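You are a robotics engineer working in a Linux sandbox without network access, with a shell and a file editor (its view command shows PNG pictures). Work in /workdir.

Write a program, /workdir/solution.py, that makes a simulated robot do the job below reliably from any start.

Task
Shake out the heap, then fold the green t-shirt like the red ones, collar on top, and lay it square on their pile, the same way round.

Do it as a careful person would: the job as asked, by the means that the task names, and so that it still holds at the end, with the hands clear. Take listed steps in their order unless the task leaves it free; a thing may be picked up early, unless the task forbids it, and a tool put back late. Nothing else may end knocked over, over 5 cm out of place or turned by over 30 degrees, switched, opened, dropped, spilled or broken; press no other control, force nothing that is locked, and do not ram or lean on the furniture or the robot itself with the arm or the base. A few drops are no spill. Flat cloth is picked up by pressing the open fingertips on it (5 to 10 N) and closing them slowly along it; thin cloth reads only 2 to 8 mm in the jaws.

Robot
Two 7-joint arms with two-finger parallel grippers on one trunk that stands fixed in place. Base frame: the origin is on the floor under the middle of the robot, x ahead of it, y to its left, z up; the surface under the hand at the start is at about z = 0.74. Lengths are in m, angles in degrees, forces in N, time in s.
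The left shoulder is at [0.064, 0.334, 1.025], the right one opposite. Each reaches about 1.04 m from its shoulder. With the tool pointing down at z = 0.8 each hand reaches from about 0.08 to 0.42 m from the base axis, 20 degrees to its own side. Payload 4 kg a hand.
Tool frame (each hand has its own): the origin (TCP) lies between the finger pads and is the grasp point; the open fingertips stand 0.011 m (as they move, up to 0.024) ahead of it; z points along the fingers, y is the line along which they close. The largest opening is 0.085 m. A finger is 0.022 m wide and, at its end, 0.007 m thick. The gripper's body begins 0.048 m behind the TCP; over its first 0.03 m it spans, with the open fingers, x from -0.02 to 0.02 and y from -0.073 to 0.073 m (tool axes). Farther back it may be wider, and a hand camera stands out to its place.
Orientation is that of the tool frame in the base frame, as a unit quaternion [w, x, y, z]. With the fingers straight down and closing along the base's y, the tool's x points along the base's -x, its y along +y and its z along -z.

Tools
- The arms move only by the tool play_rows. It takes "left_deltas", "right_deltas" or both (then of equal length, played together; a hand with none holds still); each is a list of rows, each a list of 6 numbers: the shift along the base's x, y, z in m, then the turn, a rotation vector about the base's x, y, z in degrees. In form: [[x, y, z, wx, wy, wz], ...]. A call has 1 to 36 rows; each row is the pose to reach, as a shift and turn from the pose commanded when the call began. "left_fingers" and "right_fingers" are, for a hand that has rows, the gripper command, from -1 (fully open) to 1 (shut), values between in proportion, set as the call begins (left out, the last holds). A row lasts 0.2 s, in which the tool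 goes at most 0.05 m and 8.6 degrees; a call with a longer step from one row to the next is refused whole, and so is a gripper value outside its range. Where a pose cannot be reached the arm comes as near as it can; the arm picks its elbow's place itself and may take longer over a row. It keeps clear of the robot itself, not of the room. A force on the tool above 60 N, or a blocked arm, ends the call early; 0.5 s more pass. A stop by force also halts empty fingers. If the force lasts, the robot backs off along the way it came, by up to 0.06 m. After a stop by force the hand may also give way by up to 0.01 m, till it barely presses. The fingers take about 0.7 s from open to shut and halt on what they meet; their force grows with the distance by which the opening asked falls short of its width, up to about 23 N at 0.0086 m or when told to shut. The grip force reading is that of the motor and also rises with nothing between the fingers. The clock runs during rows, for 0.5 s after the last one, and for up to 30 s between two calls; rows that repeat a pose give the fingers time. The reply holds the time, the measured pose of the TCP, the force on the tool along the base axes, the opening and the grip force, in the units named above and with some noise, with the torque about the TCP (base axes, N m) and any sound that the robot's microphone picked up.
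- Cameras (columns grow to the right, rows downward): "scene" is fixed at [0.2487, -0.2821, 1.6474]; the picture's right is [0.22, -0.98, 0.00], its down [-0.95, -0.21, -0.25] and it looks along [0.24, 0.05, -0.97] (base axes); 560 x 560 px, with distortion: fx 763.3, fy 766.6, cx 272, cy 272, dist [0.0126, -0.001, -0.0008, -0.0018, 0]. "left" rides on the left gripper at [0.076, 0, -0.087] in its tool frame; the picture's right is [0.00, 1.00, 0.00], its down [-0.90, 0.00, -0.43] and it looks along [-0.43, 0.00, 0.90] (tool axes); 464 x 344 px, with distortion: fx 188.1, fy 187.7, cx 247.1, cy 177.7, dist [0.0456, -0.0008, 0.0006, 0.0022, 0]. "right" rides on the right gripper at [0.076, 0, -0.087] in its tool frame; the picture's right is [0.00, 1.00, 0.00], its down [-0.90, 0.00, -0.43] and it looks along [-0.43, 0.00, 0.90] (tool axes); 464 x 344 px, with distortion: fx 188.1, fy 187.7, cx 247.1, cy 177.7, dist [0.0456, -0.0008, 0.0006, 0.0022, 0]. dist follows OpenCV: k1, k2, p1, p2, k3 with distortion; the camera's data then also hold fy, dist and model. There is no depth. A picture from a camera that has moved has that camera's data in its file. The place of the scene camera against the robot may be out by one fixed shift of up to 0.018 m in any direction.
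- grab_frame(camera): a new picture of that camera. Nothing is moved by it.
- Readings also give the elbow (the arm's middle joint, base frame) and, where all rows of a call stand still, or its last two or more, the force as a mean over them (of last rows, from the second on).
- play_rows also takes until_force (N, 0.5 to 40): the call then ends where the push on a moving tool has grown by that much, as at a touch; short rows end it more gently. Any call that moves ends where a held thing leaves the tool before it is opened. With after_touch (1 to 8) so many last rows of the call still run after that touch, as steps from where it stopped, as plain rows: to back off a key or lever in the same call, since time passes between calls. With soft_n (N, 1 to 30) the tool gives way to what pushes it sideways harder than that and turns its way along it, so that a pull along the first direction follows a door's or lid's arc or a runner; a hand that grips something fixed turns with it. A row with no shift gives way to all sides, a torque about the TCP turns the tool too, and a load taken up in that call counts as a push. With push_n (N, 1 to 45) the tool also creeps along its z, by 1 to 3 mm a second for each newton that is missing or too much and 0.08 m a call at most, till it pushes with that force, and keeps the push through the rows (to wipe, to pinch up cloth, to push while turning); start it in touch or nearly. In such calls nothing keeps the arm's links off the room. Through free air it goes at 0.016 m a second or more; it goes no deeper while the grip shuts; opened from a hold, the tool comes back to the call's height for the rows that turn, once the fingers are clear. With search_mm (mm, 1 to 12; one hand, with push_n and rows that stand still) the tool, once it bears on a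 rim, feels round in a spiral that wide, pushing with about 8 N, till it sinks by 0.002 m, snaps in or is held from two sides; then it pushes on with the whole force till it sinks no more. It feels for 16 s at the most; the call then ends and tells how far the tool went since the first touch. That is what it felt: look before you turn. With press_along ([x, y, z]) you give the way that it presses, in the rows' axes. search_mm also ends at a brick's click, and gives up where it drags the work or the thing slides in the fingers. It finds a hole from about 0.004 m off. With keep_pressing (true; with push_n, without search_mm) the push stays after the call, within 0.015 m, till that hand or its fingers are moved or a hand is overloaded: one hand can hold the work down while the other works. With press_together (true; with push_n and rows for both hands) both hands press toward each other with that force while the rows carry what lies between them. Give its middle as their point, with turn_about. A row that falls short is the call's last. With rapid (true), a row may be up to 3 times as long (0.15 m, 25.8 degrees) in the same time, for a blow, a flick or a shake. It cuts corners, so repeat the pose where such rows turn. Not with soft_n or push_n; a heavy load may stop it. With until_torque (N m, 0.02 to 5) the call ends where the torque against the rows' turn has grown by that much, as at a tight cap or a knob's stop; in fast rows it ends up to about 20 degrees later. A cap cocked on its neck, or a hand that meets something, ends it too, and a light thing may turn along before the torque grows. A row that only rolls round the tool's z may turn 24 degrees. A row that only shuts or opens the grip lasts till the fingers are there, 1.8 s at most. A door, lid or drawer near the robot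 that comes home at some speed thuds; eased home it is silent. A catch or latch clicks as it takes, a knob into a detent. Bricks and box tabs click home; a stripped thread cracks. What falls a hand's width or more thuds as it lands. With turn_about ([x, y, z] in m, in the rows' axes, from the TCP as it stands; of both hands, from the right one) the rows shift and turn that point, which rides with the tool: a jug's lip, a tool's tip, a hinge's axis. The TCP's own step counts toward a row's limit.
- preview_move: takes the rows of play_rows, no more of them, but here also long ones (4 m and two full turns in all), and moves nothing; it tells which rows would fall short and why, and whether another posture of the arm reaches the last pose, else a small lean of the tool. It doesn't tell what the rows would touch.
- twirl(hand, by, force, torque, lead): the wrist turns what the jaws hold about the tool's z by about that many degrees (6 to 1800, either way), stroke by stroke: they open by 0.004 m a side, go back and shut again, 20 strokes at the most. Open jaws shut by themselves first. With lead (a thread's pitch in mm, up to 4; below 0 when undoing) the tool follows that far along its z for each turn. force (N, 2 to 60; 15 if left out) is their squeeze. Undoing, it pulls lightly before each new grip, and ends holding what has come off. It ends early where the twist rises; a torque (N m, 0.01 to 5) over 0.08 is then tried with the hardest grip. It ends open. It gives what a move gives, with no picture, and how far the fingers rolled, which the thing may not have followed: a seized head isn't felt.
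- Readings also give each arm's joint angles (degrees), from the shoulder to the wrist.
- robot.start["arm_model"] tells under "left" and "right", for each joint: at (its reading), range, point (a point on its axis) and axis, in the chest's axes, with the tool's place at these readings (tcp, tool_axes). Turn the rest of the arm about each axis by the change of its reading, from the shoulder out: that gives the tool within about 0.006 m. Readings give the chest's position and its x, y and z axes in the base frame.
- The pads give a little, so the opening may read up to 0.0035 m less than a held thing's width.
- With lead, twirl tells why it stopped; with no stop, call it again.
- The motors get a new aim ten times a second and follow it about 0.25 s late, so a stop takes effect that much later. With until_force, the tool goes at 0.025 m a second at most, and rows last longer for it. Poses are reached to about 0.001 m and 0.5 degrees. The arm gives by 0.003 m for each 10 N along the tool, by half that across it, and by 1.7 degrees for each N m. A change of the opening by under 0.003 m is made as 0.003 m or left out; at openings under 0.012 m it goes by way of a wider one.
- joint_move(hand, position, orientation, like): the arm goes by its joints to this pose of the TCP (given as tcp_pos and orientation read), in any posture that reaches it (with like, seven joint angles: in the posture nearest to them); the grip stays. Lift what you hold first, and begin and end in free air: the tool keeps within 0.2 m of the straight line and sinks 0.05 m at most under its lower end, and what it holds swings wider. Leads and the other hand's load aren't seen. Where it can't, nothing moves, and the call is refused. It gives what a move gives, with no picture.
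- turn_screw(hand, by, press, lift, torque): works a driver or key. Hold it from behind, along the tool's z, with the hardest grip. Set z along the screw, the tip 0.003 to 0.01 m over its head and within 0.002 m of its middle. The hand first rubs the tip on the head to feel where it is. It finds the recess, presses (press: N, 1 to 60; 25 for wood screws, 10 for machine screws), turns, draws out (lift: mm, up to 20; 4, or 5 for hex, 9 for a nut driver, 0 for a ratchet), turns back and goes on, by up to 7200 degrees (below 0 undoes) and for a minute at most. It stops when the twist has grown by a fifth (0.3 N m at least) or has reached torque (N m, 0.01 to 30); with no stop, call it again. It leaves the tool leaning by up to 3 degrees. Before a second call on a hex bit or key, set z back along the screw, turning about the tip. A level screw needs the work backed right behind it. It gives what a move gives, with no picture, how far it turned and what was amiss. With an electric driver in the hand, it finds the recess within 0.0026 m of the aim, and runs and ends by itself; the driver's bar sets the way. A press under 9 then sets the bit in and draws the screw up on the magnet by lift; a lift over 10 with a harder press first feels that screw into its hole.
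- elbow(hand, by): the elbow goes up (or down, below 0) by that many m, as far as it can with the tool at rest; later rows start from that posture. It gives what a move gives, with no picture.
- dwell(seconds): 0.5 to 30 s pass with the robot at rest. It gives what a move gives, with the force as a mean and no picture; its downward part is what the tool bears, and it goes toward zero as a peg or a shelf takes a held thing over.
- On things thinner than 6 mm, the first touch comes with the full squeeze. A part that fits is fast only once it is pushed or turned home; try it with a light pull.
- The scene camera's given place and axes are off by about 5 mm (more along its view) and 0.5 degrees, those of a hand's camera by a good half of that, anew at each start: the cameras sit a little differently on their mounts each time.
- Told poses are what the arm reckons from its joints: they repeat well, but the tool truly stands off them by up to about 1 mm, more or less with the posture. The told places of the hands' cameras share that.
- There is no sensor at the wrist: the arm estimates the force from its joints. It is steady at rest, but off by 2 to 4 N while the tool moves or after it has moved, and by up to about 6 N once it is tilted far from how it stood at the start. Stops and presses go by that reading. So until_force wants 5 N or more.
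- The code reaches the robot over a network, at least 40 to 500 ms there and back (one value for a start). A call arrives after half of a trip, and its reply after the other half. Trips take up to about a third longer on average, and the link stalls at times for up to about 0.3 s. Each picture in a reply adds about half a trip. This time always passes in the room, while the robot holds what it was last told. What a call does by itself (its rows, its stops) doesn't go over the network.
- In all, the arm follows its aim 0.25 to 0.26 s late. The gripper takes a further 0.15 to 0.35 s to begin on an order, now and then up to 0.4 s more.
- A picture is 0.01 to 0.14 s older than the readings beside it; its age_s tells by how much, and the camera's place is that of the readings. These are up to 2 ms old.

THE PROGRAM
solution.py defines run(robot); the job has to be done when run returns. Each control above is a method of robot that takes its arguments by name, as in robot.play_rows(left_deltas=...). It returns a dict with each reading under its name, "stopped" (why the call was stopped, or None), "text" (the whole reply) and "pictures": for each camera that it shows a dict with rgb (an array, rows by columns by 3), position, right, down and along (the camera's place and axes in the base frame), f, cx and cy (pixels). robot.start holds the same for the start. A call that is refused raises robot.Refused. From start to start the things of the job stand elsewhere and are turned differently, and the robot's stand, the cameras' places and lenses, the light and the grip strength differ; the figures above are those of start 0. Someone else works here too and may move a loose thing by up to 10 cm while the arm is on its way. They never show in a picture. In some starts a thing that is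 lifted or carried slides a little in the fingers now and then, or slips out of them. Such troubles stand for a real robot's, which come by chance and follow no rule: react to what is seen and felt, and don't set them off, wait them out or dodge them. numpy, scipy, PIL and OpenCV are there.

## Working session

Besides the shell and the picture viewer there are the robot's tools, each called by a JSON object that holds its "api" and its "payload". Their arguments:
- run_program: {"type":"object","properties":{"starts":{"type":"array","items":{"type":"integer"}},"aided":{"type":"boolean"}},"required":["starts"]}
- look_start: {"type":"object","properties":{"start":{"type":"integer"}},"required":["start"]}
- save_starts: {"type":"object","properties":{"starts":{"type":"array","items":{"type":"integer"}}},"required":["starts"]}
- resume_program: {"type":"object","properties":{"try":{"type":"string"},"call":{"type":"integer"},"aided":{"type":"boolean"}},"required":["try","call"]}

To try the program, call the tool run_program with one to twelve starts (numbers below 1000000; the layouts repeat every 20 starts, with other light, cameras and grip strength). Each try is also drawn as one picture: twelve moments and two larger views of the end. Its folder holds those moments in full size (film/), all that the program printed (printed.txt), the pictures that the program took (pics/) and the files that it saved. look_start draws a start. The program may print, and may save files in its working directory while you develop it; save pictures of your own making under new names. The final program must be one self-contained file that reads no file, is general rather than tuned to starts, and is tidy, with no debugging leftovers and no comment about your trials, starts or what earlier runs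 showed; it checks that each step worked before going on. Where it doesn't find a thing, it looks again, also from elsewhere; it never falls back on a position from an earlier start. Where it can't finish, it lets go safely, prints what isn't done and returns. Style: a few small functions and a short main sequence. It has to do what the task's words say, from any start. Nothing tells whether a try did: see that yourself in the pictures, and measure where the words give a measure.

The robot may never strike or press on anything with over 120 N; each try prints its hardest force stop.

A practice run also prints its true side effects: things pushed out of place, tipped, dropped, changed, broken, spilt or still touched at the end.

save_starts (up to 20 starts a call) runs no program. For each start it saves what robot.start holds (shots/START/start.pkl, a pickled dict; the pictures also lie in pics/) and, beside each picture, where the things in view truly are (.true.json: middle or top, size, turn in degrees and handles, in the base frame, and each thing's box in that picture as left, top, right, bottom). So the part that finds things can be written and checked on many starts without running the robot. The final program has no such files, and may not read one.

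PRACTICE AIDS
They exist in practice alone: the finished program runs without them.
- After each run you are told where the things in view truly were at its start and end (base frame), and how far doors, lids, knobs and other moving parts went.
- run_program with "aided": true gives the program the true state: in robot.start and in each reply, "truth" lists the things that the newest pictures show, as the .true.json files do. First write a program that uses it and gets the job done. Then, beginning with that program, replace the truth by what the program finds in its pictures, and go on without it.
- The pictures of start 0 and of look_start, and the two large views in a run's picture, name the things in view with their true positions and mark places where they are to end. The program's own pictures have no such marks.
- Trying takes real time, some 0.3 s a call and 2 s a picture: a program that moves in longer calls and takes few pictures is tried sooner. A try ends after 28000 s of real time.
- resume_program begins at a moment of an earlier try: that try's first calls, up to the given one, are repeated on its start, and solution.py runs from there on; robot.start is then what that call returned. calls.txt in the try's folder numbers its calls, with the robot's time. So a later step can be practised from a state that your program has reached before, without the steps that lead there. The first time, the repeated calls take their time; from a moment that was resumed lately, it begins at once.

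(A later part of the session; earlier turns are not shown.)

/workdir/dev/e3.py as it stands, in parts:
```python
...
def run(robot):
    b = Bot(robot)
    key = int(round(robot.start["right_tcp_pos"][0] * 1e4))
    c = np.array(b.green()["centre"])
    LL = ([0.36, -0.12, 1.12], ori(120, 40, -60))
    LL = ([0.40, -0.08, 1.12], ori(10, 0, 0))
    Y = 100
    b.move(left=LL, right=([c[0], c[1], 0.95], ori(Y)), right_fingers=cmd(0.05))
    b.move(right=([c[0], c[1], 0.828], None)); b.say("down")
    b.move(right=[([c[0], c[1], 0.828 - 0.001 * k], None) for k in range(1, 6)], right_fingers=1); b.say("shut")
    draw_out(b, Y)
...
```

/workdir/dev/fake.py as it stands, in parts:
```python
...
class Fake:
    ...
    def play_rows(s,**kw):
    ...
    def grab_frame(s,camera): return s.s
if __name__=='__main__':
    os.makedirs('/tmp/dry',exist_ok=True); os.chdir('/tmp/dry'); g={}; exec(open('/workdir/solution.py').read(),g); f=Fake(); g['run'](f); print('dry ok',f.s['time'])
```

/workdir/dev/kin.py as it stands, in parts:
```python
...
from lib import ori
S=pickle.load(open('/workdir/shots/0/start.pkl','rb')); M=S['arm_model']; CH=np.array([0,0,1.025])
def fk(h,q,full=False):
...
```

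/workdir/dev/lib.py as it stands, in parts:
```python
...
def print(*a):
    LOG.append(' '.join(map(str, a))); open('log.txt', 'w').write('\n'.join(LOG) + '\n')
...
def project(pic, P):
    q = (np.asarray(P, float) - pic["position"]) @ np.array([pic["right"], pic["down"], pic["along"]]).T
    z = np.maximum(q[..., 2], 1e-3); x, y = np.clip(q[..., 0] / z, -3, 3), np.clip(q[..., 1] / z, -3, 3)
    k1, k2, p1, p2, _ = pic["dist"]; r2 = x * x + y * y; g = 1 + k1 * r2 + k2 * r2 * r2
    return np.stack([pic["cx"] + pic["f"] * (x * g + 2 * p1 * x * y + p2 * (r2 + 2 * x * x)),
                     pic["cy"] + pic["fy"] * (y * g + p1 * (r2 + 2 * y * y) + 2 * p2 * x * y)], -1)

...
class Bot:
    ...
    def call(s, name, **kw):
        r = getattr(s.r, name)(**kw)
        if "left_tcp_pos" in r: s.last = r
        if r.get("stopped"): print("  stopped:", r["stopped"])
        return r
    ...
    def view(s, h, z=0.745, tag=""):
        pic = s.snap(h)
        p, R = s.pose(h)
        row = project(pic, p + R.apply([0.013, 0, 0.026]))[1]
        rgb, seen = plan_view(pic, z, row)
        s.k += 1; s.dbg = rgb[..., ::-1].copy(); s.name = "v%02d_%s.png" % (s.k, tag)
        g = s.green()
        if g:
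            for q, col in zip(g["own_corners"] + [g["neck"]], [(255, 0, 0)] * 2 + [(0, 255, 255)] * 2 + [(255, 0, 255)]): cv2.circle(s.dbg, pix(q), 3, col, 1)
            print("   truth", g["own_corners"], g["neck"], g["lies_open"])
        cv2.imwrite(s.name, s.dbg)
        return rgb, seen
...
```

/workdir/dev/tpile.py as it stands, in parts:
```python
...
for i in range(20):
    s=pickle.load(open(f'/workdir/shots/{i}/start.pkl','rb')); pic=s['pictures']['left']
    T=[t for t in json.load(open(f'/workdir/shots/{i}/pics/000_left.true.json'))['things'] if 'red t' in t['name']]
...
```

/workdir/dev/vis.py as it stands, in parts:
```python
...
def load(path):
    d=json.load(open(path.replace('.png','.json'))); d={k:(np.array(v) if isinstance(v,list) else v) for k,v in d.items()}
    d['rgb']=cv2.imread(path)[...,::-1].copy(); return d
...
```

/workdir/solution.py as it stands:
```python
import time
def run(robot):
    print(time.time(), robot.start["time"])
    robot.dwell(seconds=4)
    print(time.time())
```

View /tmp/a.png

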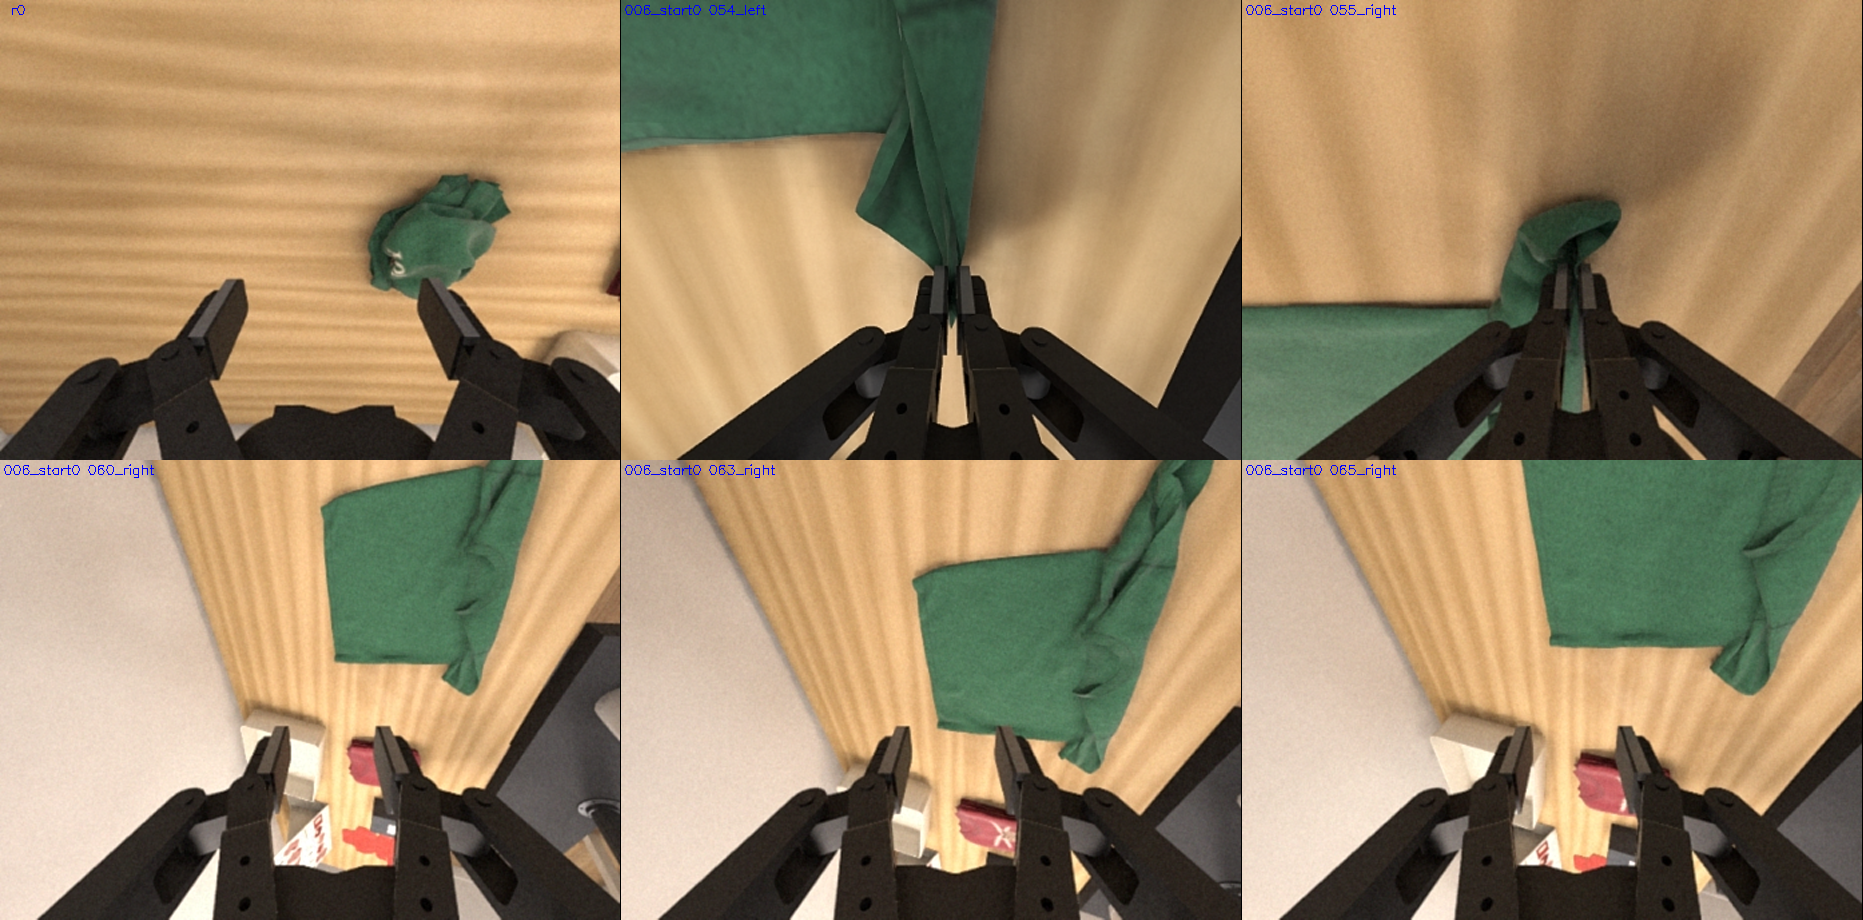

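```bash
mkdir -p /workdir/src; cd /workdir/src
cat > a_base.py <<'E'
"""Shake out the green t-shirt, fold it like the red ones and lay it on their pile."""
import cv2
import numpy as np
from scipy import ndimage
from scipy.spatial import cKDTree
from scipy.spatial.transform import Rotation

# The robot.
HANDS = ("left", "right")
SHOULDER = {"left": np.array([0.064, 0.334, 1.025]), "right": np.array([0.064, -0.334, 1.025])}
UPPER_ARM, FOREARM, HAND = 0.421, 0.314, 0.334
FINGERTIP = np.array([0, 0, 0.024])
CAMERA = np.array([0.076, 0, -0.087])
DOWN = Rotation.from_quat([0, 1, 0, 0])
REACH = 0.94

# The table, and the grid on which it is seen from above.
TABLE = 0.74
CELL = 0.002
GRID = np.stack(np.meshgrid(np.arange(1.1, 0.1, -CELL), np.arange(0.4, -1.2, -CELL), indexing="ij"), -1)


class Mishap(Exception):
    """A step did not come out as it should."""


# ---------------------------------------------------------------- geometry

def unit(angle):
    return np.array([np.cos(np.radians(angle)), np.sin(np.radians(angle))])


def heading(v):
    return float(np.degrees(np.arctan2(v[1], v[0])))


def wrap(angle, period=360):
    return (angle + period / 2) % period - period / 2


def length(v):
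    return np.linalg.norm(v, axis=-1)


def toward(p, q, by):
    return p + by * (q - p) / length(q - p)


class Frame:
    """Axes on the table: along a heading, and to the left of it."""

    def __init__(self, origin, head):
        self.origin, self.head = np.array(origin, float), head

    def axes(self):
        return np.array([unit(self.head), unit(self.head + 90)])

    def place(self, q):
        return self.origin + np.asarray(q) @ self.axes()

    def local(self, p):
        return (np.asarray(p) - self.origin) @ self.axes().T


# ---------------------------------------------------------------- the arms
# A pose is [x, y, height over the table] of the fingertips, the hand's yaw, and its lean along x and y.

def rotation(q):
    return (Rotation.from_rotvec([q[5], -q[4], 0], degrees=True)
            * Rotation.from_euler("z", q[3], degrees=True) * DOWN)


def bearing(hand, xy):
    return heading(xy - SHOULDER[hand][:2])


def least_lean(hand, xy, height, way):
    """The least lean of the hand toward a heading with which the arm reaches a place."""
    lean = np.radians(np.arange(0, 76))
    axis = np.c_[np.outer(np.sin(lean), unit(way)), -np.cos(lean)]
    wrist = np.r_[xy, TABLE + height] - SHOULDER[hand] - HAND * axis
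    far = length(wrist)
    bend = np.arccos(np.clip((far ** 2 + FOREARM ** 2 - UPPER_ARM ** 2) / (2 * far * FOREARM), -1, 1))
    flex = np.arctan2(wrist[:, 2], length(wrist[:, :2])) - bend + np.pi / 2 - lean
    return float(np.argmin(np.maximum(far - 0.70, 0) + np.maximum(flex - np.radians(95), 0)))


def pose(hand, xy, height, yaw=None, lean=0, way=None):
    """A pose within the arm's reach; left to itself the hand leans outward with its camera on top."""
    out = bearing(hand, np.asarray(xy))
    way = out if way is None else way
    yaw = way + 180 if yaw is None else np.clip(yaw, out + 15, out + 330)
    return np.r_[xy, height, yaw, max(lean, least_lean(hand, xy, height, way)) * unit(way)]


def command(gap):
    return 1 - 2 * gap / 0.085


class Arms:
    """The robot's controls in terms of poses."""

    def __init__(self, robot):
        self.robot, self.state = robot, robot.start

    def tool(self, hand):
        w, x, y, z = self.state[hand + "_orientation"]
        return np.array(self.state[hand + "_tcp_pos"]), Rotation.from_quat([x, y, z, w])

    def pose(self, hand):
        tcp, turn = self.tool(hand)
        tip, axis = tcp + turn.apply(FINGERTIP) - [0, 0, TABLE], turn.apply([0, 0, 1])
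        lean = np.degrees(np.arccos(np.clip(-axis[2], -1, 1))) * unit(heading(axis))
        spin = Rotation.from_rotvec([-lean[1], lean[0], 0], degrees=True) * turn
        middle = bearing(hand, tip[:2]) + 172
        return np.r_[tip, middle + wrap(heading(spin.apply([-1, 0, 0])) - middle), lean]

    def gap(self, hand):
        return self.state[hand + "_finger_gap"]

    def play(self, **orders):
        self.state = self.robot.play_rows(**orders)
        return self.state["stopped"]

    def rows(self, hand, poses):
        tcp, turn = self.tool(hand)
        return [np.r_[q[:3] + [0, 0, TABLE] - rotation(q).apply(FINGERTIP) - tcp,
                      (rotation(q) * turn.inv()).as_rotvec(degrees=True)].tolist() for q in poses]

    def move(self, ways, speed=1.0, gap=None):
        """Take the hands together through their lists of poses. A speed of 1 is the fastest plain one."""
        legs = {h: np.array([self.pose(h), *way]) for h, way in ways.items()}
        steps = [np.diff(q, axis=0) for q in legs.values()]
        cost = np.max([np.maximum(length(d[:, :3]) / 0.045, length(d[:, 3:]) / 8) for d in steps], 0) + 1e-6
        clock = np.r_[0, np.cumsum(np.ceil(cost / speed))]
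        ticks = np.arange(1, clock[-1] + 1)
        path = {h: np.array([np.interp(ticks, clock, c) for c in q.T]).T for h, q in legs.items()}
        extra = {} if gap is None else {h + "_fingers": command(gap) for h in ways}
        for i in range(0, len(ticks), 36):
            rows = {h + "_deltas": self.rows(h, q[i:i + 36]) for h, q in path.items()}
            stopped = self.play(**rows, **extra, rapid=bool(speed > 1))
            miss = max(length(self.pose(h)[:3] - q[i:i + 36][-1, :3]) for h, q in path.items())
            if stopped or miss > 0.006: note("  move", list(ways), "speed", speed, "miss %.3f" % miss, stopped, [self.state[h + "_joint angles"] for h in ways], self.state["text"][-300:] if miss > 0.02 else "")  #dbg
            if speed > 1 and (stopped or miss > 0.006):
                return self.move({h: way[-1:] for h, way in ways.items()})
            if stopped or miss > 0.04:
                raise Mishap(stopped or "an arm fell short")

    def fingers(self, hands, gap, rows=1, **orders):
        self.play(**{h + "_deltas": [[0] * 6] * rows for h in hands},
                  **{h + "_fingers": command(gap) for h in hands}, **orders)

    def picture(self, hand):
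        return self.robot.grab_frame(camera=hand)["pictures"][hand]

E
cat > b_see.py <<'E'

# ---------------------------------------------------------------- seeing

def project(pic, points):
    q = (points - pic["position"]) @ np.array([pic["right"], pic["down"], pic["along"]]).T
    x, y = (np.clip(q[..., k] / np.maximum(q[..., 2], 1e-3), -3, 3) for k in (0, 1))
    k1, k2, p1, p2, _ = pic["dist"]
    r2 = x * x + y * y
    gain = 1 + k1 * r2 + k2 * r2 * r2
    return (pic["cx"] + pic["f"] * (x * gain + 2 * p1 * x * y + p2 * (r2 + 2 * x * x)),
            pic["cy"] + pic["fy"] * (y * gain + p1 * (r2 + 2 * y * y) + 2 * p2 * x * y))


def plan_view(arms, hand, height):
    """A hand camera's picture laid on the grid, and how steeply it sees each cell (0: not at all)."""
    pic = arms.picture(hand)
    tcp, turn = arms.tool(hand)
    finger_row = project(pic, tcp + turn.apply([0.013, 0, 0.026]))[1]
    cells = np.dstack([GRID, np.full(GRID.shape[:2], TABLE + height)])
    u, v = (c.astype(np.float32) for c in project(pic, cells))
    seen = (u > 1) & (u < pic["rgb"].shape[1] - 2) & (v > 1) & (v < finger_row)
    rays = pic["position"] - cells
    rgb = cv2.remap(pic["rgb"], u, v, cv2.INTER_LINEAR) * seen[..., None]
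    return rgb, seen * rays[..., 2] / length(rays)


def channels(rgb):
    return cv2.GaussianBlur(rgb.astype(np.float32), (0, 0), 0.8).transpose(2, 0, 1)


def is_green(rgb):
    r, g, b = channels(rgb)
    return (g > 1.1 * r + 3) & (g > 0.95 * b)


def is_red(rgb):
    r, g, b = channels(rgb)
    return (r > 1.6 * g + 3) & (b > 0.85 * g)


def patches(mask):
    """The connected patches of a mask with their holes filled, the largest first."""
    labels, _ = ndimage.label(ndimage.binary_closing(ndimage.binary_opening(mask), iterations=2))
    sizes = np.bincount(labels.ravel())[1:]
    return [ndimage.binary_fill_holes(labels == k + 1) for k in np.argsort(-sizes) if sizes[k] > 250]


def viewpoint(hand, xy, height, yaw=None):
    """A pose from which the hand's camera has a place in the middle of its free view."""
    q = pose(hand, xy, height, yaw, 10)
    for _ in range(6):
        eye, ray = rotation(q).apply([CAMERA - FINGERTIP, [-0.11, 0, 1]])
        spot = eye[:2] - ray[:2] * (height + eye[2]) / ray[2]
        q = pose(hand, (q[:2] + xy - spot) / 2, height, yaw, 10)
    return q


def rest(hand):
    return pose(hand, [0.36, 0.12], 0.3, 130) if hand == "left" else pose(hand, [0.42, -0.55], 0.3, 150)


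def outline(mask):
    """Border points of a patch, with their outward normals."""
    ring = max(cv2.findContours(mask.astype(np.uint8), cv2.RETR_EXTERNAL, cv2.CHAIN_APPROX_NONE)[0], key=len)[:, 0]
    p = ndimage.gaussian_filter1d(GRID[ring[:, 1], ring[:, 0]], 1.5, axis=0, mode="wrap")
    t = np.roll(p, -3, 0) - np.roll(p, 3, 0)
    normal = np.c_[t[:, 1], -t[:, 0]] / (length(t)[:, None] + 1e-9)
    return p + normal * CELL / 2, normal


# One half of the flat shirt, as (down from the collar, out from the middle).
NECK, SEAM, SLEEVE, CUFF, ARMPIT, HEM = np.array(
    [(0.015, 0), (0.043, 0.139), (0.106, 0.254), (0.192, 0.207), (0.178, 0.158), (0.418, 0.155)])
HALF = np.array([NECK, (0.011, 0.03), (0, 0.054), (0.012, 0.062), SEAM, SLEEVE, CUFF, ARMPIT, HEM, (HEM[0], 0)])


def pattern():
    """Points a centimetre apart round the flat shirt, with their outward normals."""
    ring = np.r_[HALF, HALF[-2::-1] * [1, -1]]
    run = np.r_[0, np.cumsum(length(np.diff(ring, axis=0)))]
    s = np.linspace(0, run[-1], int(run[-1] / 0.01), endpoint=False)
    before, points, after = (np.array([np.interp((s + d) % run[-1], run, c) for c in ring.T]).T
                             for d in (-0.005, 0, 0.005))
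    t = after - before
    return points, np.c_[-t[:, 1], t[:, 0]] / length(t)[:, None]


PATTERN, NORMALS = pattern()


class Shirt(Frame):
    """The flat shirt's pattern drawn onto a patch's border: from the collar toward the hem."""

    def __init__(self, origin, head, border, body):
        super().__init__(origin, head)
        for reach in (0.025, 0.02, 0.015, 0.012, 0.01, 0.01):
            p, n, middle = self.place(PATTERN), NORMALS @ self.axes(), self.place([0.2, 0])
            off, k = border.query(np.c_[p, 0.02 * n])
            arm, weight = p - middle, np.exp(-(off / reach) ** 2)
            slope = np.c_[n, arm[:, 0] * n[:, 1] - arm[:, 1] * n[:, 0]]
            error = ((border.data[k, :2] - p) * n).sum(1)
            step = np.linalg.solve(slope.T * weight @ slope + np.diag([0.1, 0.1, 0.003]), slope.T @ (weight * error))
            self.head += np.degrees(step[2])
            self.origin = middle + step[:2] - 0.2 * unit(self.head)
        off, _ = border.query(np.c_[self.place(PATTERN), 0.02 * NORMALS @ self.axes()])
        self.match = np.exp(-(off / 0.016) ** 2)
        self.outside = np.mean([cv2.pointPolygonTest(PATTERN.astype(np.float32), tuple(q), False) < 0
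                                for q in self.local(body)])

    def flat_at(self, q, radius=0.05):
        """How well the border follows the pattern round one of its points, from 0 to 1."""
        return float(self.match[length(PATTERN - q) < radius].mean())


def fit_shirt(mask):
    p, n = outline(mask)
    border = cKDTree(np.c_[p, 0.02 * n])
    corner, votes = p.mean(0) - 0.5, []
    for head in range(0, 360, 5):
        axes = Frame([0, 0], head).axes()
        i, j = np.nonzero(n[::3] @ (NORMALS @ axes).T > 0.95)
        origins = p[::3][i] - PATTERN[j] @ axes - corner
        count = ndimage.gaussian_filter(np.histogram2d(*origins.T, 125, [[0, 1], [0, 1]])[0], 1)
        peak = np.array(np.unravel_index(count.argmax(), count.shape))
        votes.append((count.max(), head, corner + (peak + 0.5) / 125))
    votes.sort(key=lambda v: -v[0])
    fits = [Shirt(origin, head, border, GRID[mask][::20]) for _, head, origin in votes[:24]]
    return max(fits, key=lambda s: s.match.mean() - 0.5 * s.outside)


def survey(arms, xy, height=0.003):
    """Look at the green shirt from above until all of it has been seen; gives its patch and its print."""
    search = [(0.55, -0.25), (0.55, -0.8), (0.75, -0.5), (0.35, -0.5), (0.5, 0.0)]
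    rgb, steep = np.zeros(GRID.shape[:2] + (3,), np.uint8), np.zeros(GRID.shape[:2])
    for _ in range(6):
        arms.move({"left": [rest("left")], "right": [viewpoint("right", np.array(xy), 0.46, 180)]}, 2.2)
        new_rgb, new_steep = plan_view(arms, "right", height)
        rgb[new_steep > steep] = new_rgb[new_steep > steep]
        steep = np.maximum(steep, new_steep)
        found = patches(is_green(rgb))
        show(arms, rgb, "survey")  #dbg
        if found:
            cut = found[0] & ndimage.binary_dilation(steep == 0, iterations=4)
            if not cut.any():
                return found[0], ndimage.binary_erosion(found[0], iterations=4) & ~is_green(rgb)
            edge = GRID[cut]
            xy = (edge[np.argmax(length(edge - xy))] + xy) / 2
        elif search:
            xy = search.pop(0)
    raise Mishap("the green shirt is not in sight")


def sharpest_corner(mask):
    p, _ = outline(mask)
    filled = cKDTree(GRID[mask]).query_ball_point(p, 0.025, return_length=True)
    return p[np.argmin(filled - 1500 * length(p - GRID[mask].mean(0)))]


def within(mask, corner, inset):
    """A spot a little inside a corner of a patch, and the heading that leads in."""
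    cloth = GRID[mask]
    inside = cloth[length(cloth - corner) < 0.05].mean(0)
    return toward(corner, inside, inset), heading(inside - corner)


def farthest(mask, way, near=None, radius=0.08):
    cloth = GRID[mask]
    if near is not None:
        off = length(cloth - near)
        cloth = cloth[off < max(radius, off.min() + 0.02)]
    return cloth[np.argmax(cloth @ unit(way))]


def box(mask, head):
    """The frame in the middle of the box round a patch, turned about like a heading, and its size."""
    _, _, angle = cv2.minAreaRect((GRID[mask] * 1000).astype(np.float32))
    frame = Frame([0, 0], head + wrap(angle - head, 90))
    low, high = np.percentile(frame.local(GRID[mask]), [0.5, 99.5], axis=0)
    return Frame(frame.place((low + high) / 2), frame.head), high - low + 0.003


PILE_HEIGHT = 0.04


def find_pile(arms, xy=(0.47, 0.0)):
    """The frame of the pile's top shirt, headed toward its collar."""
    search = [(0.55, 0.15), (0.55, -0.15), (0.35, 0.0), (0.7, 0.0)]
    for _ in range(7):
        arms.move({"left": [viewpoint("left", np.array(xy), 0.42, 170)]}, 2.2)
        rgb, steep = plan_view(arms, "left", PILE_HEIGHT)
        show(arms, rgb, "pile")  #dbg
        found = [m for m in patches(is_red(rgb)) if m.sum() * CELL ** 2 > 0.012]
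        if not found:
            xy = search.pop(0) if search else xy
            continue
        mask = min(found, key=lambda m: length(GRID[m].mean(0) - xy))
        pile, size = box(mask, 10)
        note("pile", pile.origin, pile.head, size)  #dbg
        if length(pile.origin - xy) < 0.06 and not (mask & ndimage.binary_dilation(steep == 0, iterations=4)).any():
            return Frame(pile.place([0.007, 0]), pile.head)
        xy = pile.origin
    raise Mishap("the pile is not in sight")

E
cat > c_act.py <<'E'

# ---------------------------------------------------------------- handling cloth

def pinch_pose(hand, xy, pleat, height=0.0):
    """The pose that pinches up a pleat along about that heading with both fingertips on the cloth."""
    out = bearing(hand, xy)
    if least_lean(hand, xy, height + 0.05, out) <= 2:
        return pose(hand, xy, height, out + 172 + wrap(pleat - out - 172, 180))
    way = min(np.arange(out - 40, out + 41, 5),
              key=lambda w: abs(wrap(w - pleat, 180)) + 1.5 * least_lean(hand, xy, height, w))
    return pose(hand, xy, height, way=way)


def raised(q, by):
    return q + [0, 0, by, 0, 0, 0]


def above(hand, q, by=0.1):
    return pose(hand, q[:2], q[2] + by, q[3], length(q[4:]), heading(q[4:]) if length(q[4:]) > 3 else None)


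def pinch(arms, poses, gap=0.036):
    """Press the open fingertips on the cloth and close them along it."""
    poses = {h: raised(q, 0.007 + 0.011 * np.sin(np.radians(length(q[4:])))) for h, q in poses.items()}
    mark(*[q[:2] for q in poses.values()])  #dbg
    arms.move({h: [above(h, q, 0.09)] for h, q in poses.items()}, 2.2, gap)
    arms.move({h: [q] for h, q in poses.items()}, 0.8)
    press = dict(push_n=7, press_along=[0, 0, -1])
    arms.fingers(poses, gap, 3, **press)
    say(arms, "pressed")  #dbg
    arms.fingers(poses, 0, **press)
    say(arms, "shut")  #dbg
    check_hold(arms, poses)


def check_hold(arms, hands):
    if any(arms.gap(h) < 0.001 for h in hands):
        raise Mishap("the cloth is not in the fingers")


def let_go(arms, hands, gap=0.04):
    arms.fingers(hands, gap)
    arms.move({h: [above(h, arms.pose(h), 0.08)] for h in hands})


def shake(arms, hands):
    rows = [[0, 0, up, 0, 0, 0] for up in (0.07, 0.07, 0, 0) * 2]
    arms.play(**{h + "_deltas": rows for h in hands}, rapid=True)
    check_hold(arms, hands)


def held_line(arms):
    """The frame midway between the hands, with the left hand on its left, and their distance."""
    left, right = (arms.pose(h)[:2] for h in HANDS)
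    return Frame((left + right) / 2, wrap(heading(right - left) + 90)), length(right - left)


def carry(arms, stops, span, speed=1.0, lean=None):
    """Take the line held by both hands through stops given as (middle, heading, height)."""
    line, _ = held_line(arms)
    ways = {}
    for hand, side in zip(HANDS, (0.5, -0.5)):
        yaw = arms.pose(hand)[3] - line.head
        aside = hand == "left" and lean is not None
        ways[hand] = [pose(hand, Frame(xy, head).place([0, side * span]), height, yaw + head,
                           *((lean, head - 90) if aside else ())) for xy, head, height in stops]
    arms.move(ways, speed)
    check_hold(arms, HANDS)


def hang(arms, xy, head, height, span):
    """Lift what both hands hold, bring it over a place and shake it out."""
    line, _ = held_line(arms)
    carry(arms, [(line.origin, line.head, 0.1),
                 ((line.origin + xy) / 2, (line.head + head) / 2, 0.8 * height), (xy, head, height)], span)
    shake(arms, HANDS)


# ---------------------------------------------------------------- opening the heap

LANE = Frame([0.47, -0.30], -84)
BOARD = Frame([0.35, -0.565], 25)


def draw_out(arms):
    """Shake the shirt out from the right hand and trail it down; gives the spot at its loose end."""
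    q = arms.pose("right")
    arms.move({"right": [above("right", q, 0.18), pose("right", LANE.origin, 0.45, q[3], 35)]})
    shake(arms, ["right"])
    arms.move({"right": [pose("right", LANE.place([0.23, 0]), 0.22, q[3]), pose("right", LANE.place([0.46, 0]), 0.02, q[3])]})
    check_hold(arms, ["right"])
    arms.move({"left": [viewpoint("left", LANE.place([0.12, 0]), 0.33)]}, 2.2)
    rgb, _ = plan_view(arms, "left", 0.008)
    show(arms, rgb, "strip")  #dbg
    found = patches(is_green(rgb))
    if not found:
        raise Mishap("the shirt's loose end is not in sight")
    return within(found[0], farthest(found[0], LANE.head + 180), 0.018)


def open_heap(arms, mask):
    """Hang the shirt by its lowest point until it hangs long, then spread it between its two ends."""
    spot, way = within(mask, sharpest_corner(mask), 0.016)
    for _ in range(4):
        pinch(arms, {"right": pinch_pose("right", spot, way, 0.005)})
        spot, way = draw_out(arms)
        span = length(spot - arms.pose("right")[:2])
        note("strip", span)  #dbg
        if span > 0.385:
            pinch(arms, {"left": pinch_pose("left", spot, way, 0.003)})
            hang(arms, np.array([0.42, -0.50]), 4, 0.32, span)
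            carry(arms, [([0.66, -0.47], 10, 0.015)], span)
            return let_go(arms, HANDS)
        arms.fingers(["right"], 0.04)
        arms.move({"left": [rest("left")], "right": [above("right", arms.pose("right"), 0.14)]}, 2.2)


def in_reach(left, right):
    """Whether the hands can take these two spots without crossing."""
    return length(left - SHOULDER["left"][:2]) < REACH and abs(wrap(heading(right - left) + 90)) < 100


def take(arms, left, right):
    pinch(arms, {"left": pinch_pose("left", *left), "right": pinch_pose("right", *right)})


def spread_by_sleeves(arms, shirt, mask):
    """Hang the shirt from its sleeves and trail it toward the robot, so that the hem lies open."""
    tips = [shirt.place(SLEEVE * [1, side]) for side in (1, -1)]
    spots = [within(mask, farthest(mask, heading(tip - shirt.place([0.1, 0])), tip), 0.016) for tip in tips]
    spots.sort(key=lambda s: length(s[0] - SHOULDER["left"][:2]))
    take(arms, *spots)
    hang(arms, BOARD.place([0.42, 0]), BOARD.head, 0.38, 0.42)
    carry(arms, [(BOARD.place([0.42, 0]), BOARD.head, 0.33), (BOARD.place([0.09, 0]), BOARD.head, 0.015)], 0.42)
    let_go(arms, HANDS)


def spread_by_shoulders(arms, shirt):
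    spots = [(shirt.place([0.055, side * 0.125]), shirt.head) for side in (1, -1)]
    take(arms, *spots)
    hang(arms, BOARD.place([0.44, 0]), BOARD.head, 0.39, 0.245)
    carry(arms, [(BOARD.place([0.05, 0]), BOARD.head, 0.01)], 0.245)
    let_go(arms, HANDS)


def spread_by_hem(arms, shirt, face_up):
    """Hang the shirt from its hem and lay it face down on the board, or sideways to change hands."""
    sides = (-1, 1) if face_up else (1, -1)
    spots = [(shirt.place((HEM - 0.018) * [1, side]), shirt.head + 30 * side) for side in sides]
    if in_reach(spots[0][0], spots[1][0]):
        take(arms, *spots)
        hang(arms, BOARD.place([0.0, 0]), BOARD.head, 0.42, 0.265)
        carry(arms, [(BOARD.place([0.41, 0]), BOARD.head, 0.01)], 0.265)
    else:
        take(arms, *spots[::-1])
        hang(arms, np.array([0.46, -0.48]), -45, 0.40, 0.265)
        carry(arms, [([0.46, -0.50], -80, 0.22), ([0.49, -0.31], -88, 0.01)], 0.265)
    let_go(arms, HANDS)

E
cat > d_exp.py <<'E'

def arc(start, end, rise=0.85, n=6):
    """Places and heights of a fold's way from one spot over to another."""
    t = np.linspace(0, np.pi, n + 1)[1:]
    return [((start + end) / 2 + (start - end) / 2 * np.cos(a), rise * length(end - start) / 2 * np.sin(a)) for a in t]


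def turn_over(arms, shirt, side, spot, goal, flat=None):
    axis = V["axis"]
    q = pinch_pose("right", spot, shirt.head + (90 if axis == "d" else 0))
    if axis == "d":
        yaw = shirt.head + (90 if side > 0 or not V["roll"] else 270)
        q = pose("right", spot, 0, yaw)
    pinch(arms, {"right": q}, V["gap"])
    way = []
    if flat is not None and length(flat - spot) > 0.02:
        way.append(pose("right", flat, 0.015, q[3])); spot = flat
    pts = arc(spot, goal)
    for k, (xy, z) in enumerate(pts):
        roll = V["roll"] * (k + 1) / len(pts) if axis == "d" else 0
        way.append(pose("right", xy, z + 0.008 + 0.011 * np.sin(np.radians(roll)), q[3], roll, shirt.head - 90 * side))
    arms.move({"right": way}); say(arms, "over")
    arms.picture("right")
    arms.fingers(["right"], 0.03)
    q = arms.pose("right")
    brush = q + np.r_[V["brush"] * unit(shirt.head - 90 * side), 0, 0, 0, 0]
    arms.move({"right": [brush, above("right", brush, 0.07)]})
    arms.picture("right"); arms.picture("scene")


def run(robot):
    arms = Arms(robot); setup(robot)
    V.update(axis="dda"[LAYOUT_K % 3], roll=(0, 40, 0)[LAYOUT_K % 3], gap=0.03, brush=(0, 0, 0.02)[LAYOUT_K % 3],
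             transfer="DA"[(LAYOUT_K // 3) % 2], shoulders=LAYOUT_K % 2)
    note(V)
    pile = find_pile(arms); say(arms, "pile")
    where = [0.52, -0.42]
    for k in range(8):
        try:
            mask, printed = survey(arms, where); say(arms, "surveyed")
            where = BOARD.place([0.21, 0])
            shirt = fit_shirt(mask); draw(shirt)
            q = shirt.local(GRID[printed]); face_up = ((q[:, 0] > .12) & (q[:, 0] < .25) & (abs(q[:, 1]) < .06)).sum() > 30
            hem = min(shirt.flat_at(HEM * [1, s]) for s in (1, -1))
            top = shirt.flat_at(NECK, 0.09)
            note("fit %.2f out %.2f hem %.2f top %.2f up %s" % (shirt.match.mean(), shirt.outside, hem, top, face_up), shirt.origin, shirt.head, mask.sum() * CELL ** 2)
            placed = length(shirt.origin - BOARD.origin) < 0.06 and abs(wrap(shirt.head - BOARD.head)) < 15
            if placed and not face_up and hem > 0.4 and top > 0.4:
                if not V["shoulders"]: break
                V["shoulders"] = 0
                spread_by_shoulders(arms, shirt)
            elif shirt.match.mean() > 0.3 and hem > 0.4: spread_by_hem(arms, shirt, face_up)
            elif shirt.match.mean() > 0.33: spread_by_sleeves(arms, shirt, mask)
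            else: open_heap(arms, mask); where = [0.55, -0.48]
        except Mishap as e:
            note("MISHAP", e); say(arms, "mishap"); let_go(arms, HANDS)
        if arms.state["time"] > 190: return
    else: return
    W = 0.092
    for side in (-1, 1):
        tips = [np.array(p[:2]) for p in truth()["own_corners"][2:]]
        tip = max(tips, key=lambda p: side * shirt.local(p)[1])
        inset = np.array([0.012, -0.02])
        flat = shirt.place((SLEEVE + inset) * [1, side])
        spot = flat if length(tip - shirt.place(SLEEVE * [1, side])) < 0.02 else within(mask, tip, 0.018)[0]
        for attempt in range(2):
            try:
                turn_over(arms, shirt, side, spot, shirt.place([SLEEVE[0] + inset[0], side * (2 * W - SLEEVE[1] - inset[1])]), flat); break
            except Mishap as e: note("MISHAP", e); let_go(arms, ["right"])
        d, a = HEM - ([0.022, 0.012] if V["axis"] == "d" else [0.014, 0.014])
        for attempt in range(2):
            try:
                turn_over(arms, shirt, side, shirt.place([d, side * a]), shirt.place([d, side * (2 * W - a)])); break
            except Mishap as e: note("MISHAP", e); let_go(arms, ["right"])
        mask, _ = survey(arms, where); say(arms, "side")
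    strip, size = box(mask, shirt.head); note("strip", strip.origin, strip.head, size)
    def pair(frame, d, half, height):
        return {"left": pose("left", frame.place([d, half]), height, lean=32, way=frame.head - 90),
                "right": pose("right", frame.place([d, -half]), height, frame.head + 90)}
    d = size[0] / 2 - 0.018
    pinch(arms, pair(strip, d, 0.065, 0.003))
    end = 2 * (0.222 - size[0] / 2) - d
    carry(arms, [(xy, strip.head, z + 0.014) for xy, z in arc(strip.place([d, 0]), strip.place([end, 0]))], 0.13, lean=32)
    say(arms, "halved"); arms.picture("right"); arms.picture("left")
    let_go(arms, HANDS, 0.03)
    mask, _ = survey(arms, strip.place([-0.1, 0]), 0.01); arms.picture("scene")
    bundle, size = box(mask, strip.head); note("bundle", bundle.origin, bundle.head, size)
    s = 1 if V["transfer"] == "D" else -1
    pinch(arms, pair(bundle, s * (size[0] / 2 - (0.015 if s > 0 else 0.04)), 0.065, 0.008), 0.04)
    L = size[0]
    carry(arms, [(bundle.place([0, 0]), bundle.head, 0.12), (bundle.place([-s * 0.08, 0]), bundle.head, L + 0.08)], 0.13, lean=32)
    say(arms, "hung"); arms.picture("scene"); arms.picture("right"); truth(1)
    top = PILE_HEIGHT
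    carry(arms, [(pile.place([s * 0.12, 0]), pile.head, L + 0.09), (pile.place([s * 0.12, 0]), pile.head, top + L - 0.015)], 0.13, lean=32)
    arms.picture("scene")
    carry(arms, [(pile.place([-s * (0.1145 - (0.012 if s > 0 else 0.035)), 0]), pile.head, top + 0.02)], 0.13, 0.7, lean=32)
    say(arms, "laid"); arms.picture("scene"); arms.picture("right"); arms.picture("left")
    arms.fingers(HANDS, 0.035)
    if s < 0: arms.move({h: [arms.pose(h) + np.r_[0.03 * unit(pile.head), 0, 0, 0, 0]] for h in HANDS})
    arms.move({h: [above(h, arms.pose(h), 0.08)] for h in HANDS})
    arms.move({"left": [viewpoint("left", pile.origin, 0.3, 170)], "right": [rest("right")]}, 2.2)
    show(arms, plan_view(arms, "left", 0.05)[0], "end"); arms.picture("scene"); say(arms, "end")
E
cat > z_dbg.py <<'E'

import time as _time
_LOG, _D, V = [], {"k": 0, "t0": _time.time()}, {}
np.set_printoptions(precision=3, suppress=True)
_LAYOUTS = LAYOUT_TABLE
def note(*a):
    _LOG.append(" ".join(map(str, a))); open("log.txt", "w").write("\n".join(_LOG) + "\n")
def setup(robot):
    global LAYOUT, LAYOUT_K
    p = np.r_[robot.start["left_tcp_pos"], robot.start["right_tcp_pos"]]
    LAYOUT = int(np.argmin(length(np.array(_LAYOUTS) - p))); LAYOUT_K = ORDER.index(LAYOUT) if LAYOUT in ORDER else LAYOUT
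    note("layout", LAYOUT, LAYOUT_K)
def _picture(self, hand):
    r = self.robot.grab_frame(camera=hand); _D["truth"] = r.get("truth") or _D.get("truth")
    return r["pictures"][hand]
Arms.picture = _picture
def truth(log=0):
    for t in _D.get("truth") or []:
        if t["name"].startswith("green"):
            if log: note("   truth", t["own_corners"], t["neck"], t["lies_open"], t["top_z"], t["corners"])
            return t
def _pix(p): return int(round((0.4 - p[1]) / CELL)), int(round((1.1 - p[0]) / CELL))
def show(arms, rgb, tag):
    _D["k"] += 1; _D["im"] = im = rgb[..., ::-1].copy(); _D["name"] = "v%02d_%s.png" % (_D["k"], tag)
    cv2.imwrite("raw%02d_%s.png" % (_D["k"], tag), im)
    note("view", _D["name"], "t=%.1f" % arms.state["time"])
    g = truth(1)
    if g:
        for q, col in zip(g["own_corners"] + [g["neck"]], [(255, 0, 0)] * 2 + [(0, 255, 255)] * 2 + [(255, 0, 255)]): cv2.circle(im, _pix(q), 3, col, 1)
    cv2.imwrite(_D["name"], im)
def mark(*pts):
    if "im" not in _D: return
    for p in pts: cv2.drawMarker(_D["im"], _pix(p), (0, 0, 255), cv2.MARKER_CROSS, 7)
    cv2.imwrite(_D["name"], _D["im"])
def draw(shirt):
    for q, w in zip(shirt.place(PATTERN), shirt.match): _D["im"][_pix(q)[1] % 500, _pix(q)[0] % 800] = (255, 255, 255) if w > 0.5 else (0, 0, 255)
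    cv2.imwrite(_D["name"], _D["im"])
def say(arms, tag):
    l = arms.state
    note(tag, "t=%.1f real=%.0f" % (l["time"], _time.time() - _D["t0"]), *["| %s %s gap %.4f F %s" % (h[0], np.r_[arms.pose(h)[:3].round(3), arms.pose(h)[3:].round(0)].tolist(), l[h + "_finger_gap"], l[h + "_force"]) for h in HANDS])
E
cat > build.py <<'E'
import sys,pickle,re
# build.py final|dev order files...
mode=sys.argv[1]; src=''.join(open('/workdir/src/'+f).read() for f in sys.argv[3:])
if mode=='final':
    src=''.join(l for l in src.splitlines(True) if '#dbg' not in l)
else:
    T=[]
    for i in range(20):
        s=pickle.load(open(f'/workdir/shots/{i}/start.pkl','rb')); T.append(list(s['left_tcp_pos'])+list(s['right_tcp_pos']))
    src+='\nORDER = [%s]\n'%sys.argv[2]+open('/workdir/src/z_dbg.py').read().replace('LAYOUT_TABLE',repr(T))
open('/workdir/solution.py','w').write(src); compile(src,'solution.py','exec')
E
python build.py dev 0,1,2,3,4,5,6,7,8,9,10,11 a_base.py b_see.py c_act.py d_exp.py
cd /tmp; cat > /tmp/t1.py <<'E'
import pickle,json,os
exec(open('/workdir/solution.py').read())
class F: pass
ims=[]
for i in range(20):
    s=pickle.load(open(f'/workdir/shots/{i}/start.pkl','rb')); f=F(); f.start=s; f.grab_frame=lambda camera: s
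    a=Arms(f); rgb,st=plan_view(a,'right',0.003); m=patches(is_green(rgb))[0]
    g=[t for t in json.load(open(f'/workdir/shots/{i}/pics/000_right.true.json'))['things'] if 'green' in t['name']][0]
    c=sharpest_corner(m); im=rgb[...,::-1].copy()
    for q,col in zip(g["own_corners"] + [g["neck"]], [(255, 0, 0)] * 2 + [(0, 255, 255)] * 2 + [(255, 0, 255)]): cv2.circle(im,_pix(q),2,col,1)
    cv2.drawMarker(im,_pix(within(m,c,0.016)[0]),(0,0,255),0,6)
    u,v=_pix(g['centre']); ims.append(cv2.resize(im[v-85:v+85,u-85:u+85],None,fx=2,fy=2,interpolation=cv2.INTER_CUBIC))
cv2.imwrite('/tmp/a.png',np.vstack([np.hstack(ims[i:i+5]) for i in range(0,20,5)]))
print(s['arm_model']['left']['range'],s['arm_model']['right']['range'])
E
python /tmp/t1.py
```

```text
Traceback (most recent call last):
  File "/tmp/t1.py", line 7, in <module>
    a=Arms(f); rgb,st=plan_view(a,'right',0.003); m=patches(is_green(rgb))[0]
                                                    ~~~~~~~~~~~~~~~~~~~~~~^^^
IndexError: list index out of range
```

View /tmp/a.png

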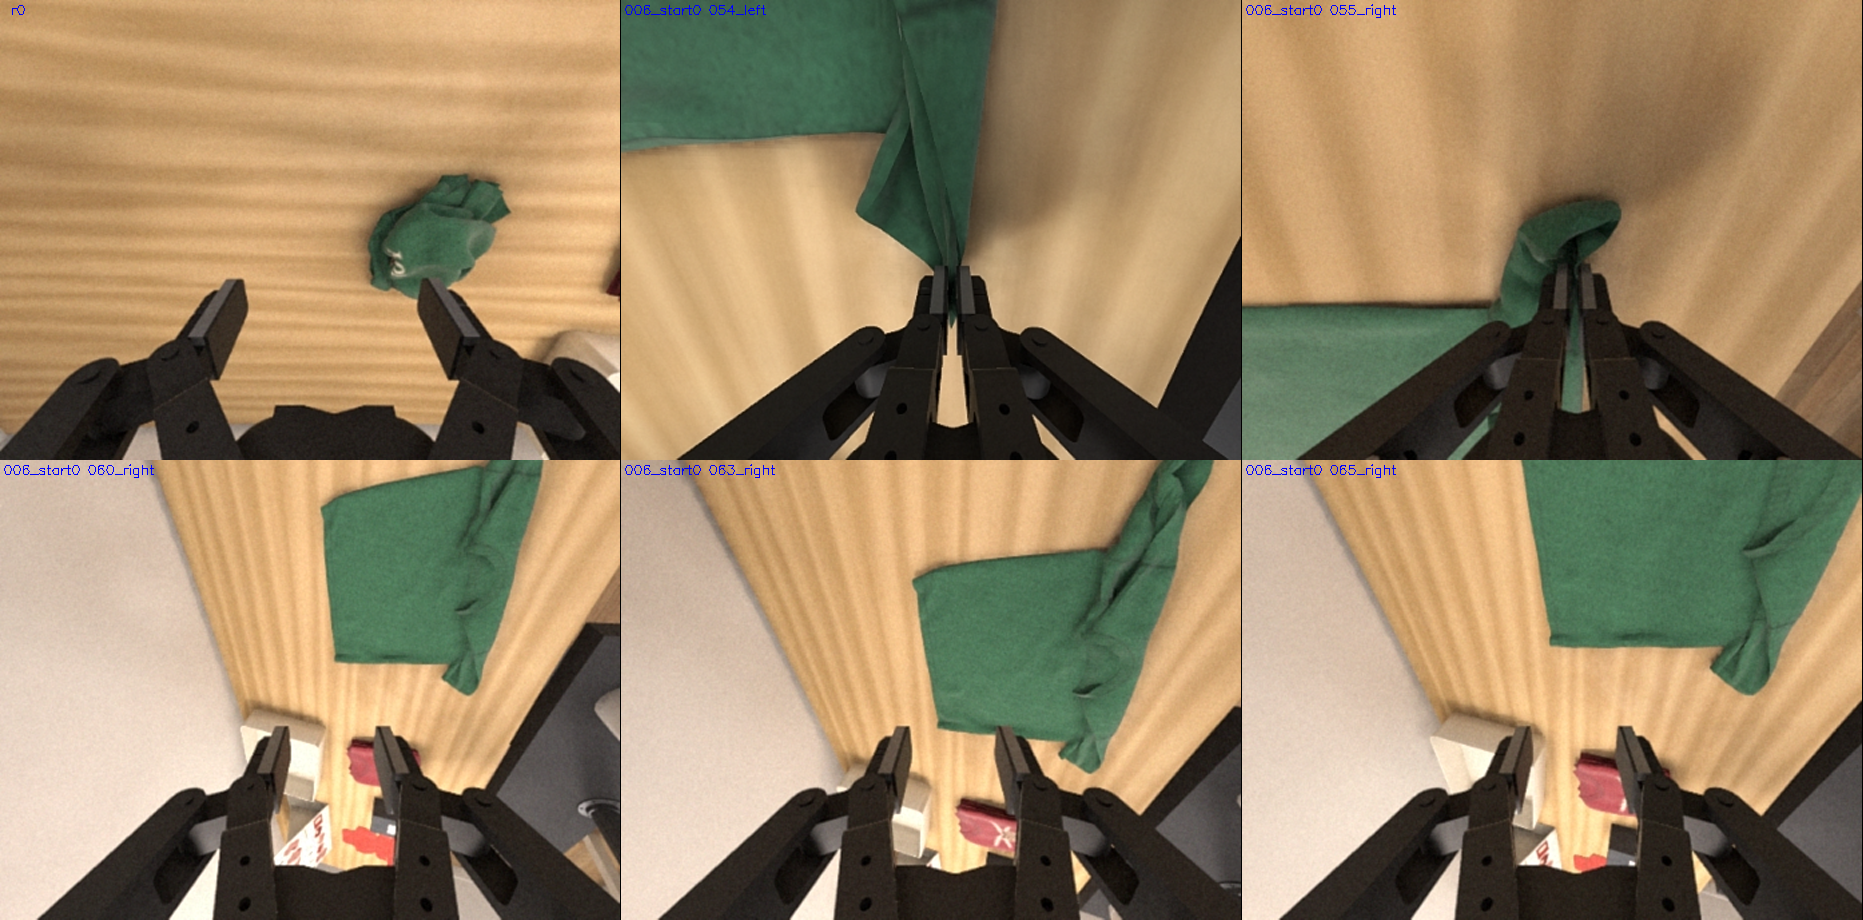

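```bash
cd /tmp; sed -i "s/m=patches(is_green(rgb))\[0\]/m=patches(is_green(rgb))\n    if not m: ims.append(ims[0]*0); continue\n    m=m[0]/" t1.py; python t1.py
```

```text
[[-175.0, 175.0], [-126.0, 126.0], [-175.0, 175.0], [2.0, 145.0], [-175.0, 175.0], [-117.0, 117.0], [-175.0, 175.0]] [[-175.0, 175.0], [-126.0, 126.0], [-175.0, 175.0], [2.0, 145.0], [-175.0, 175.0], [-117.0, 117.0], [-175.0, 175.0]]
```

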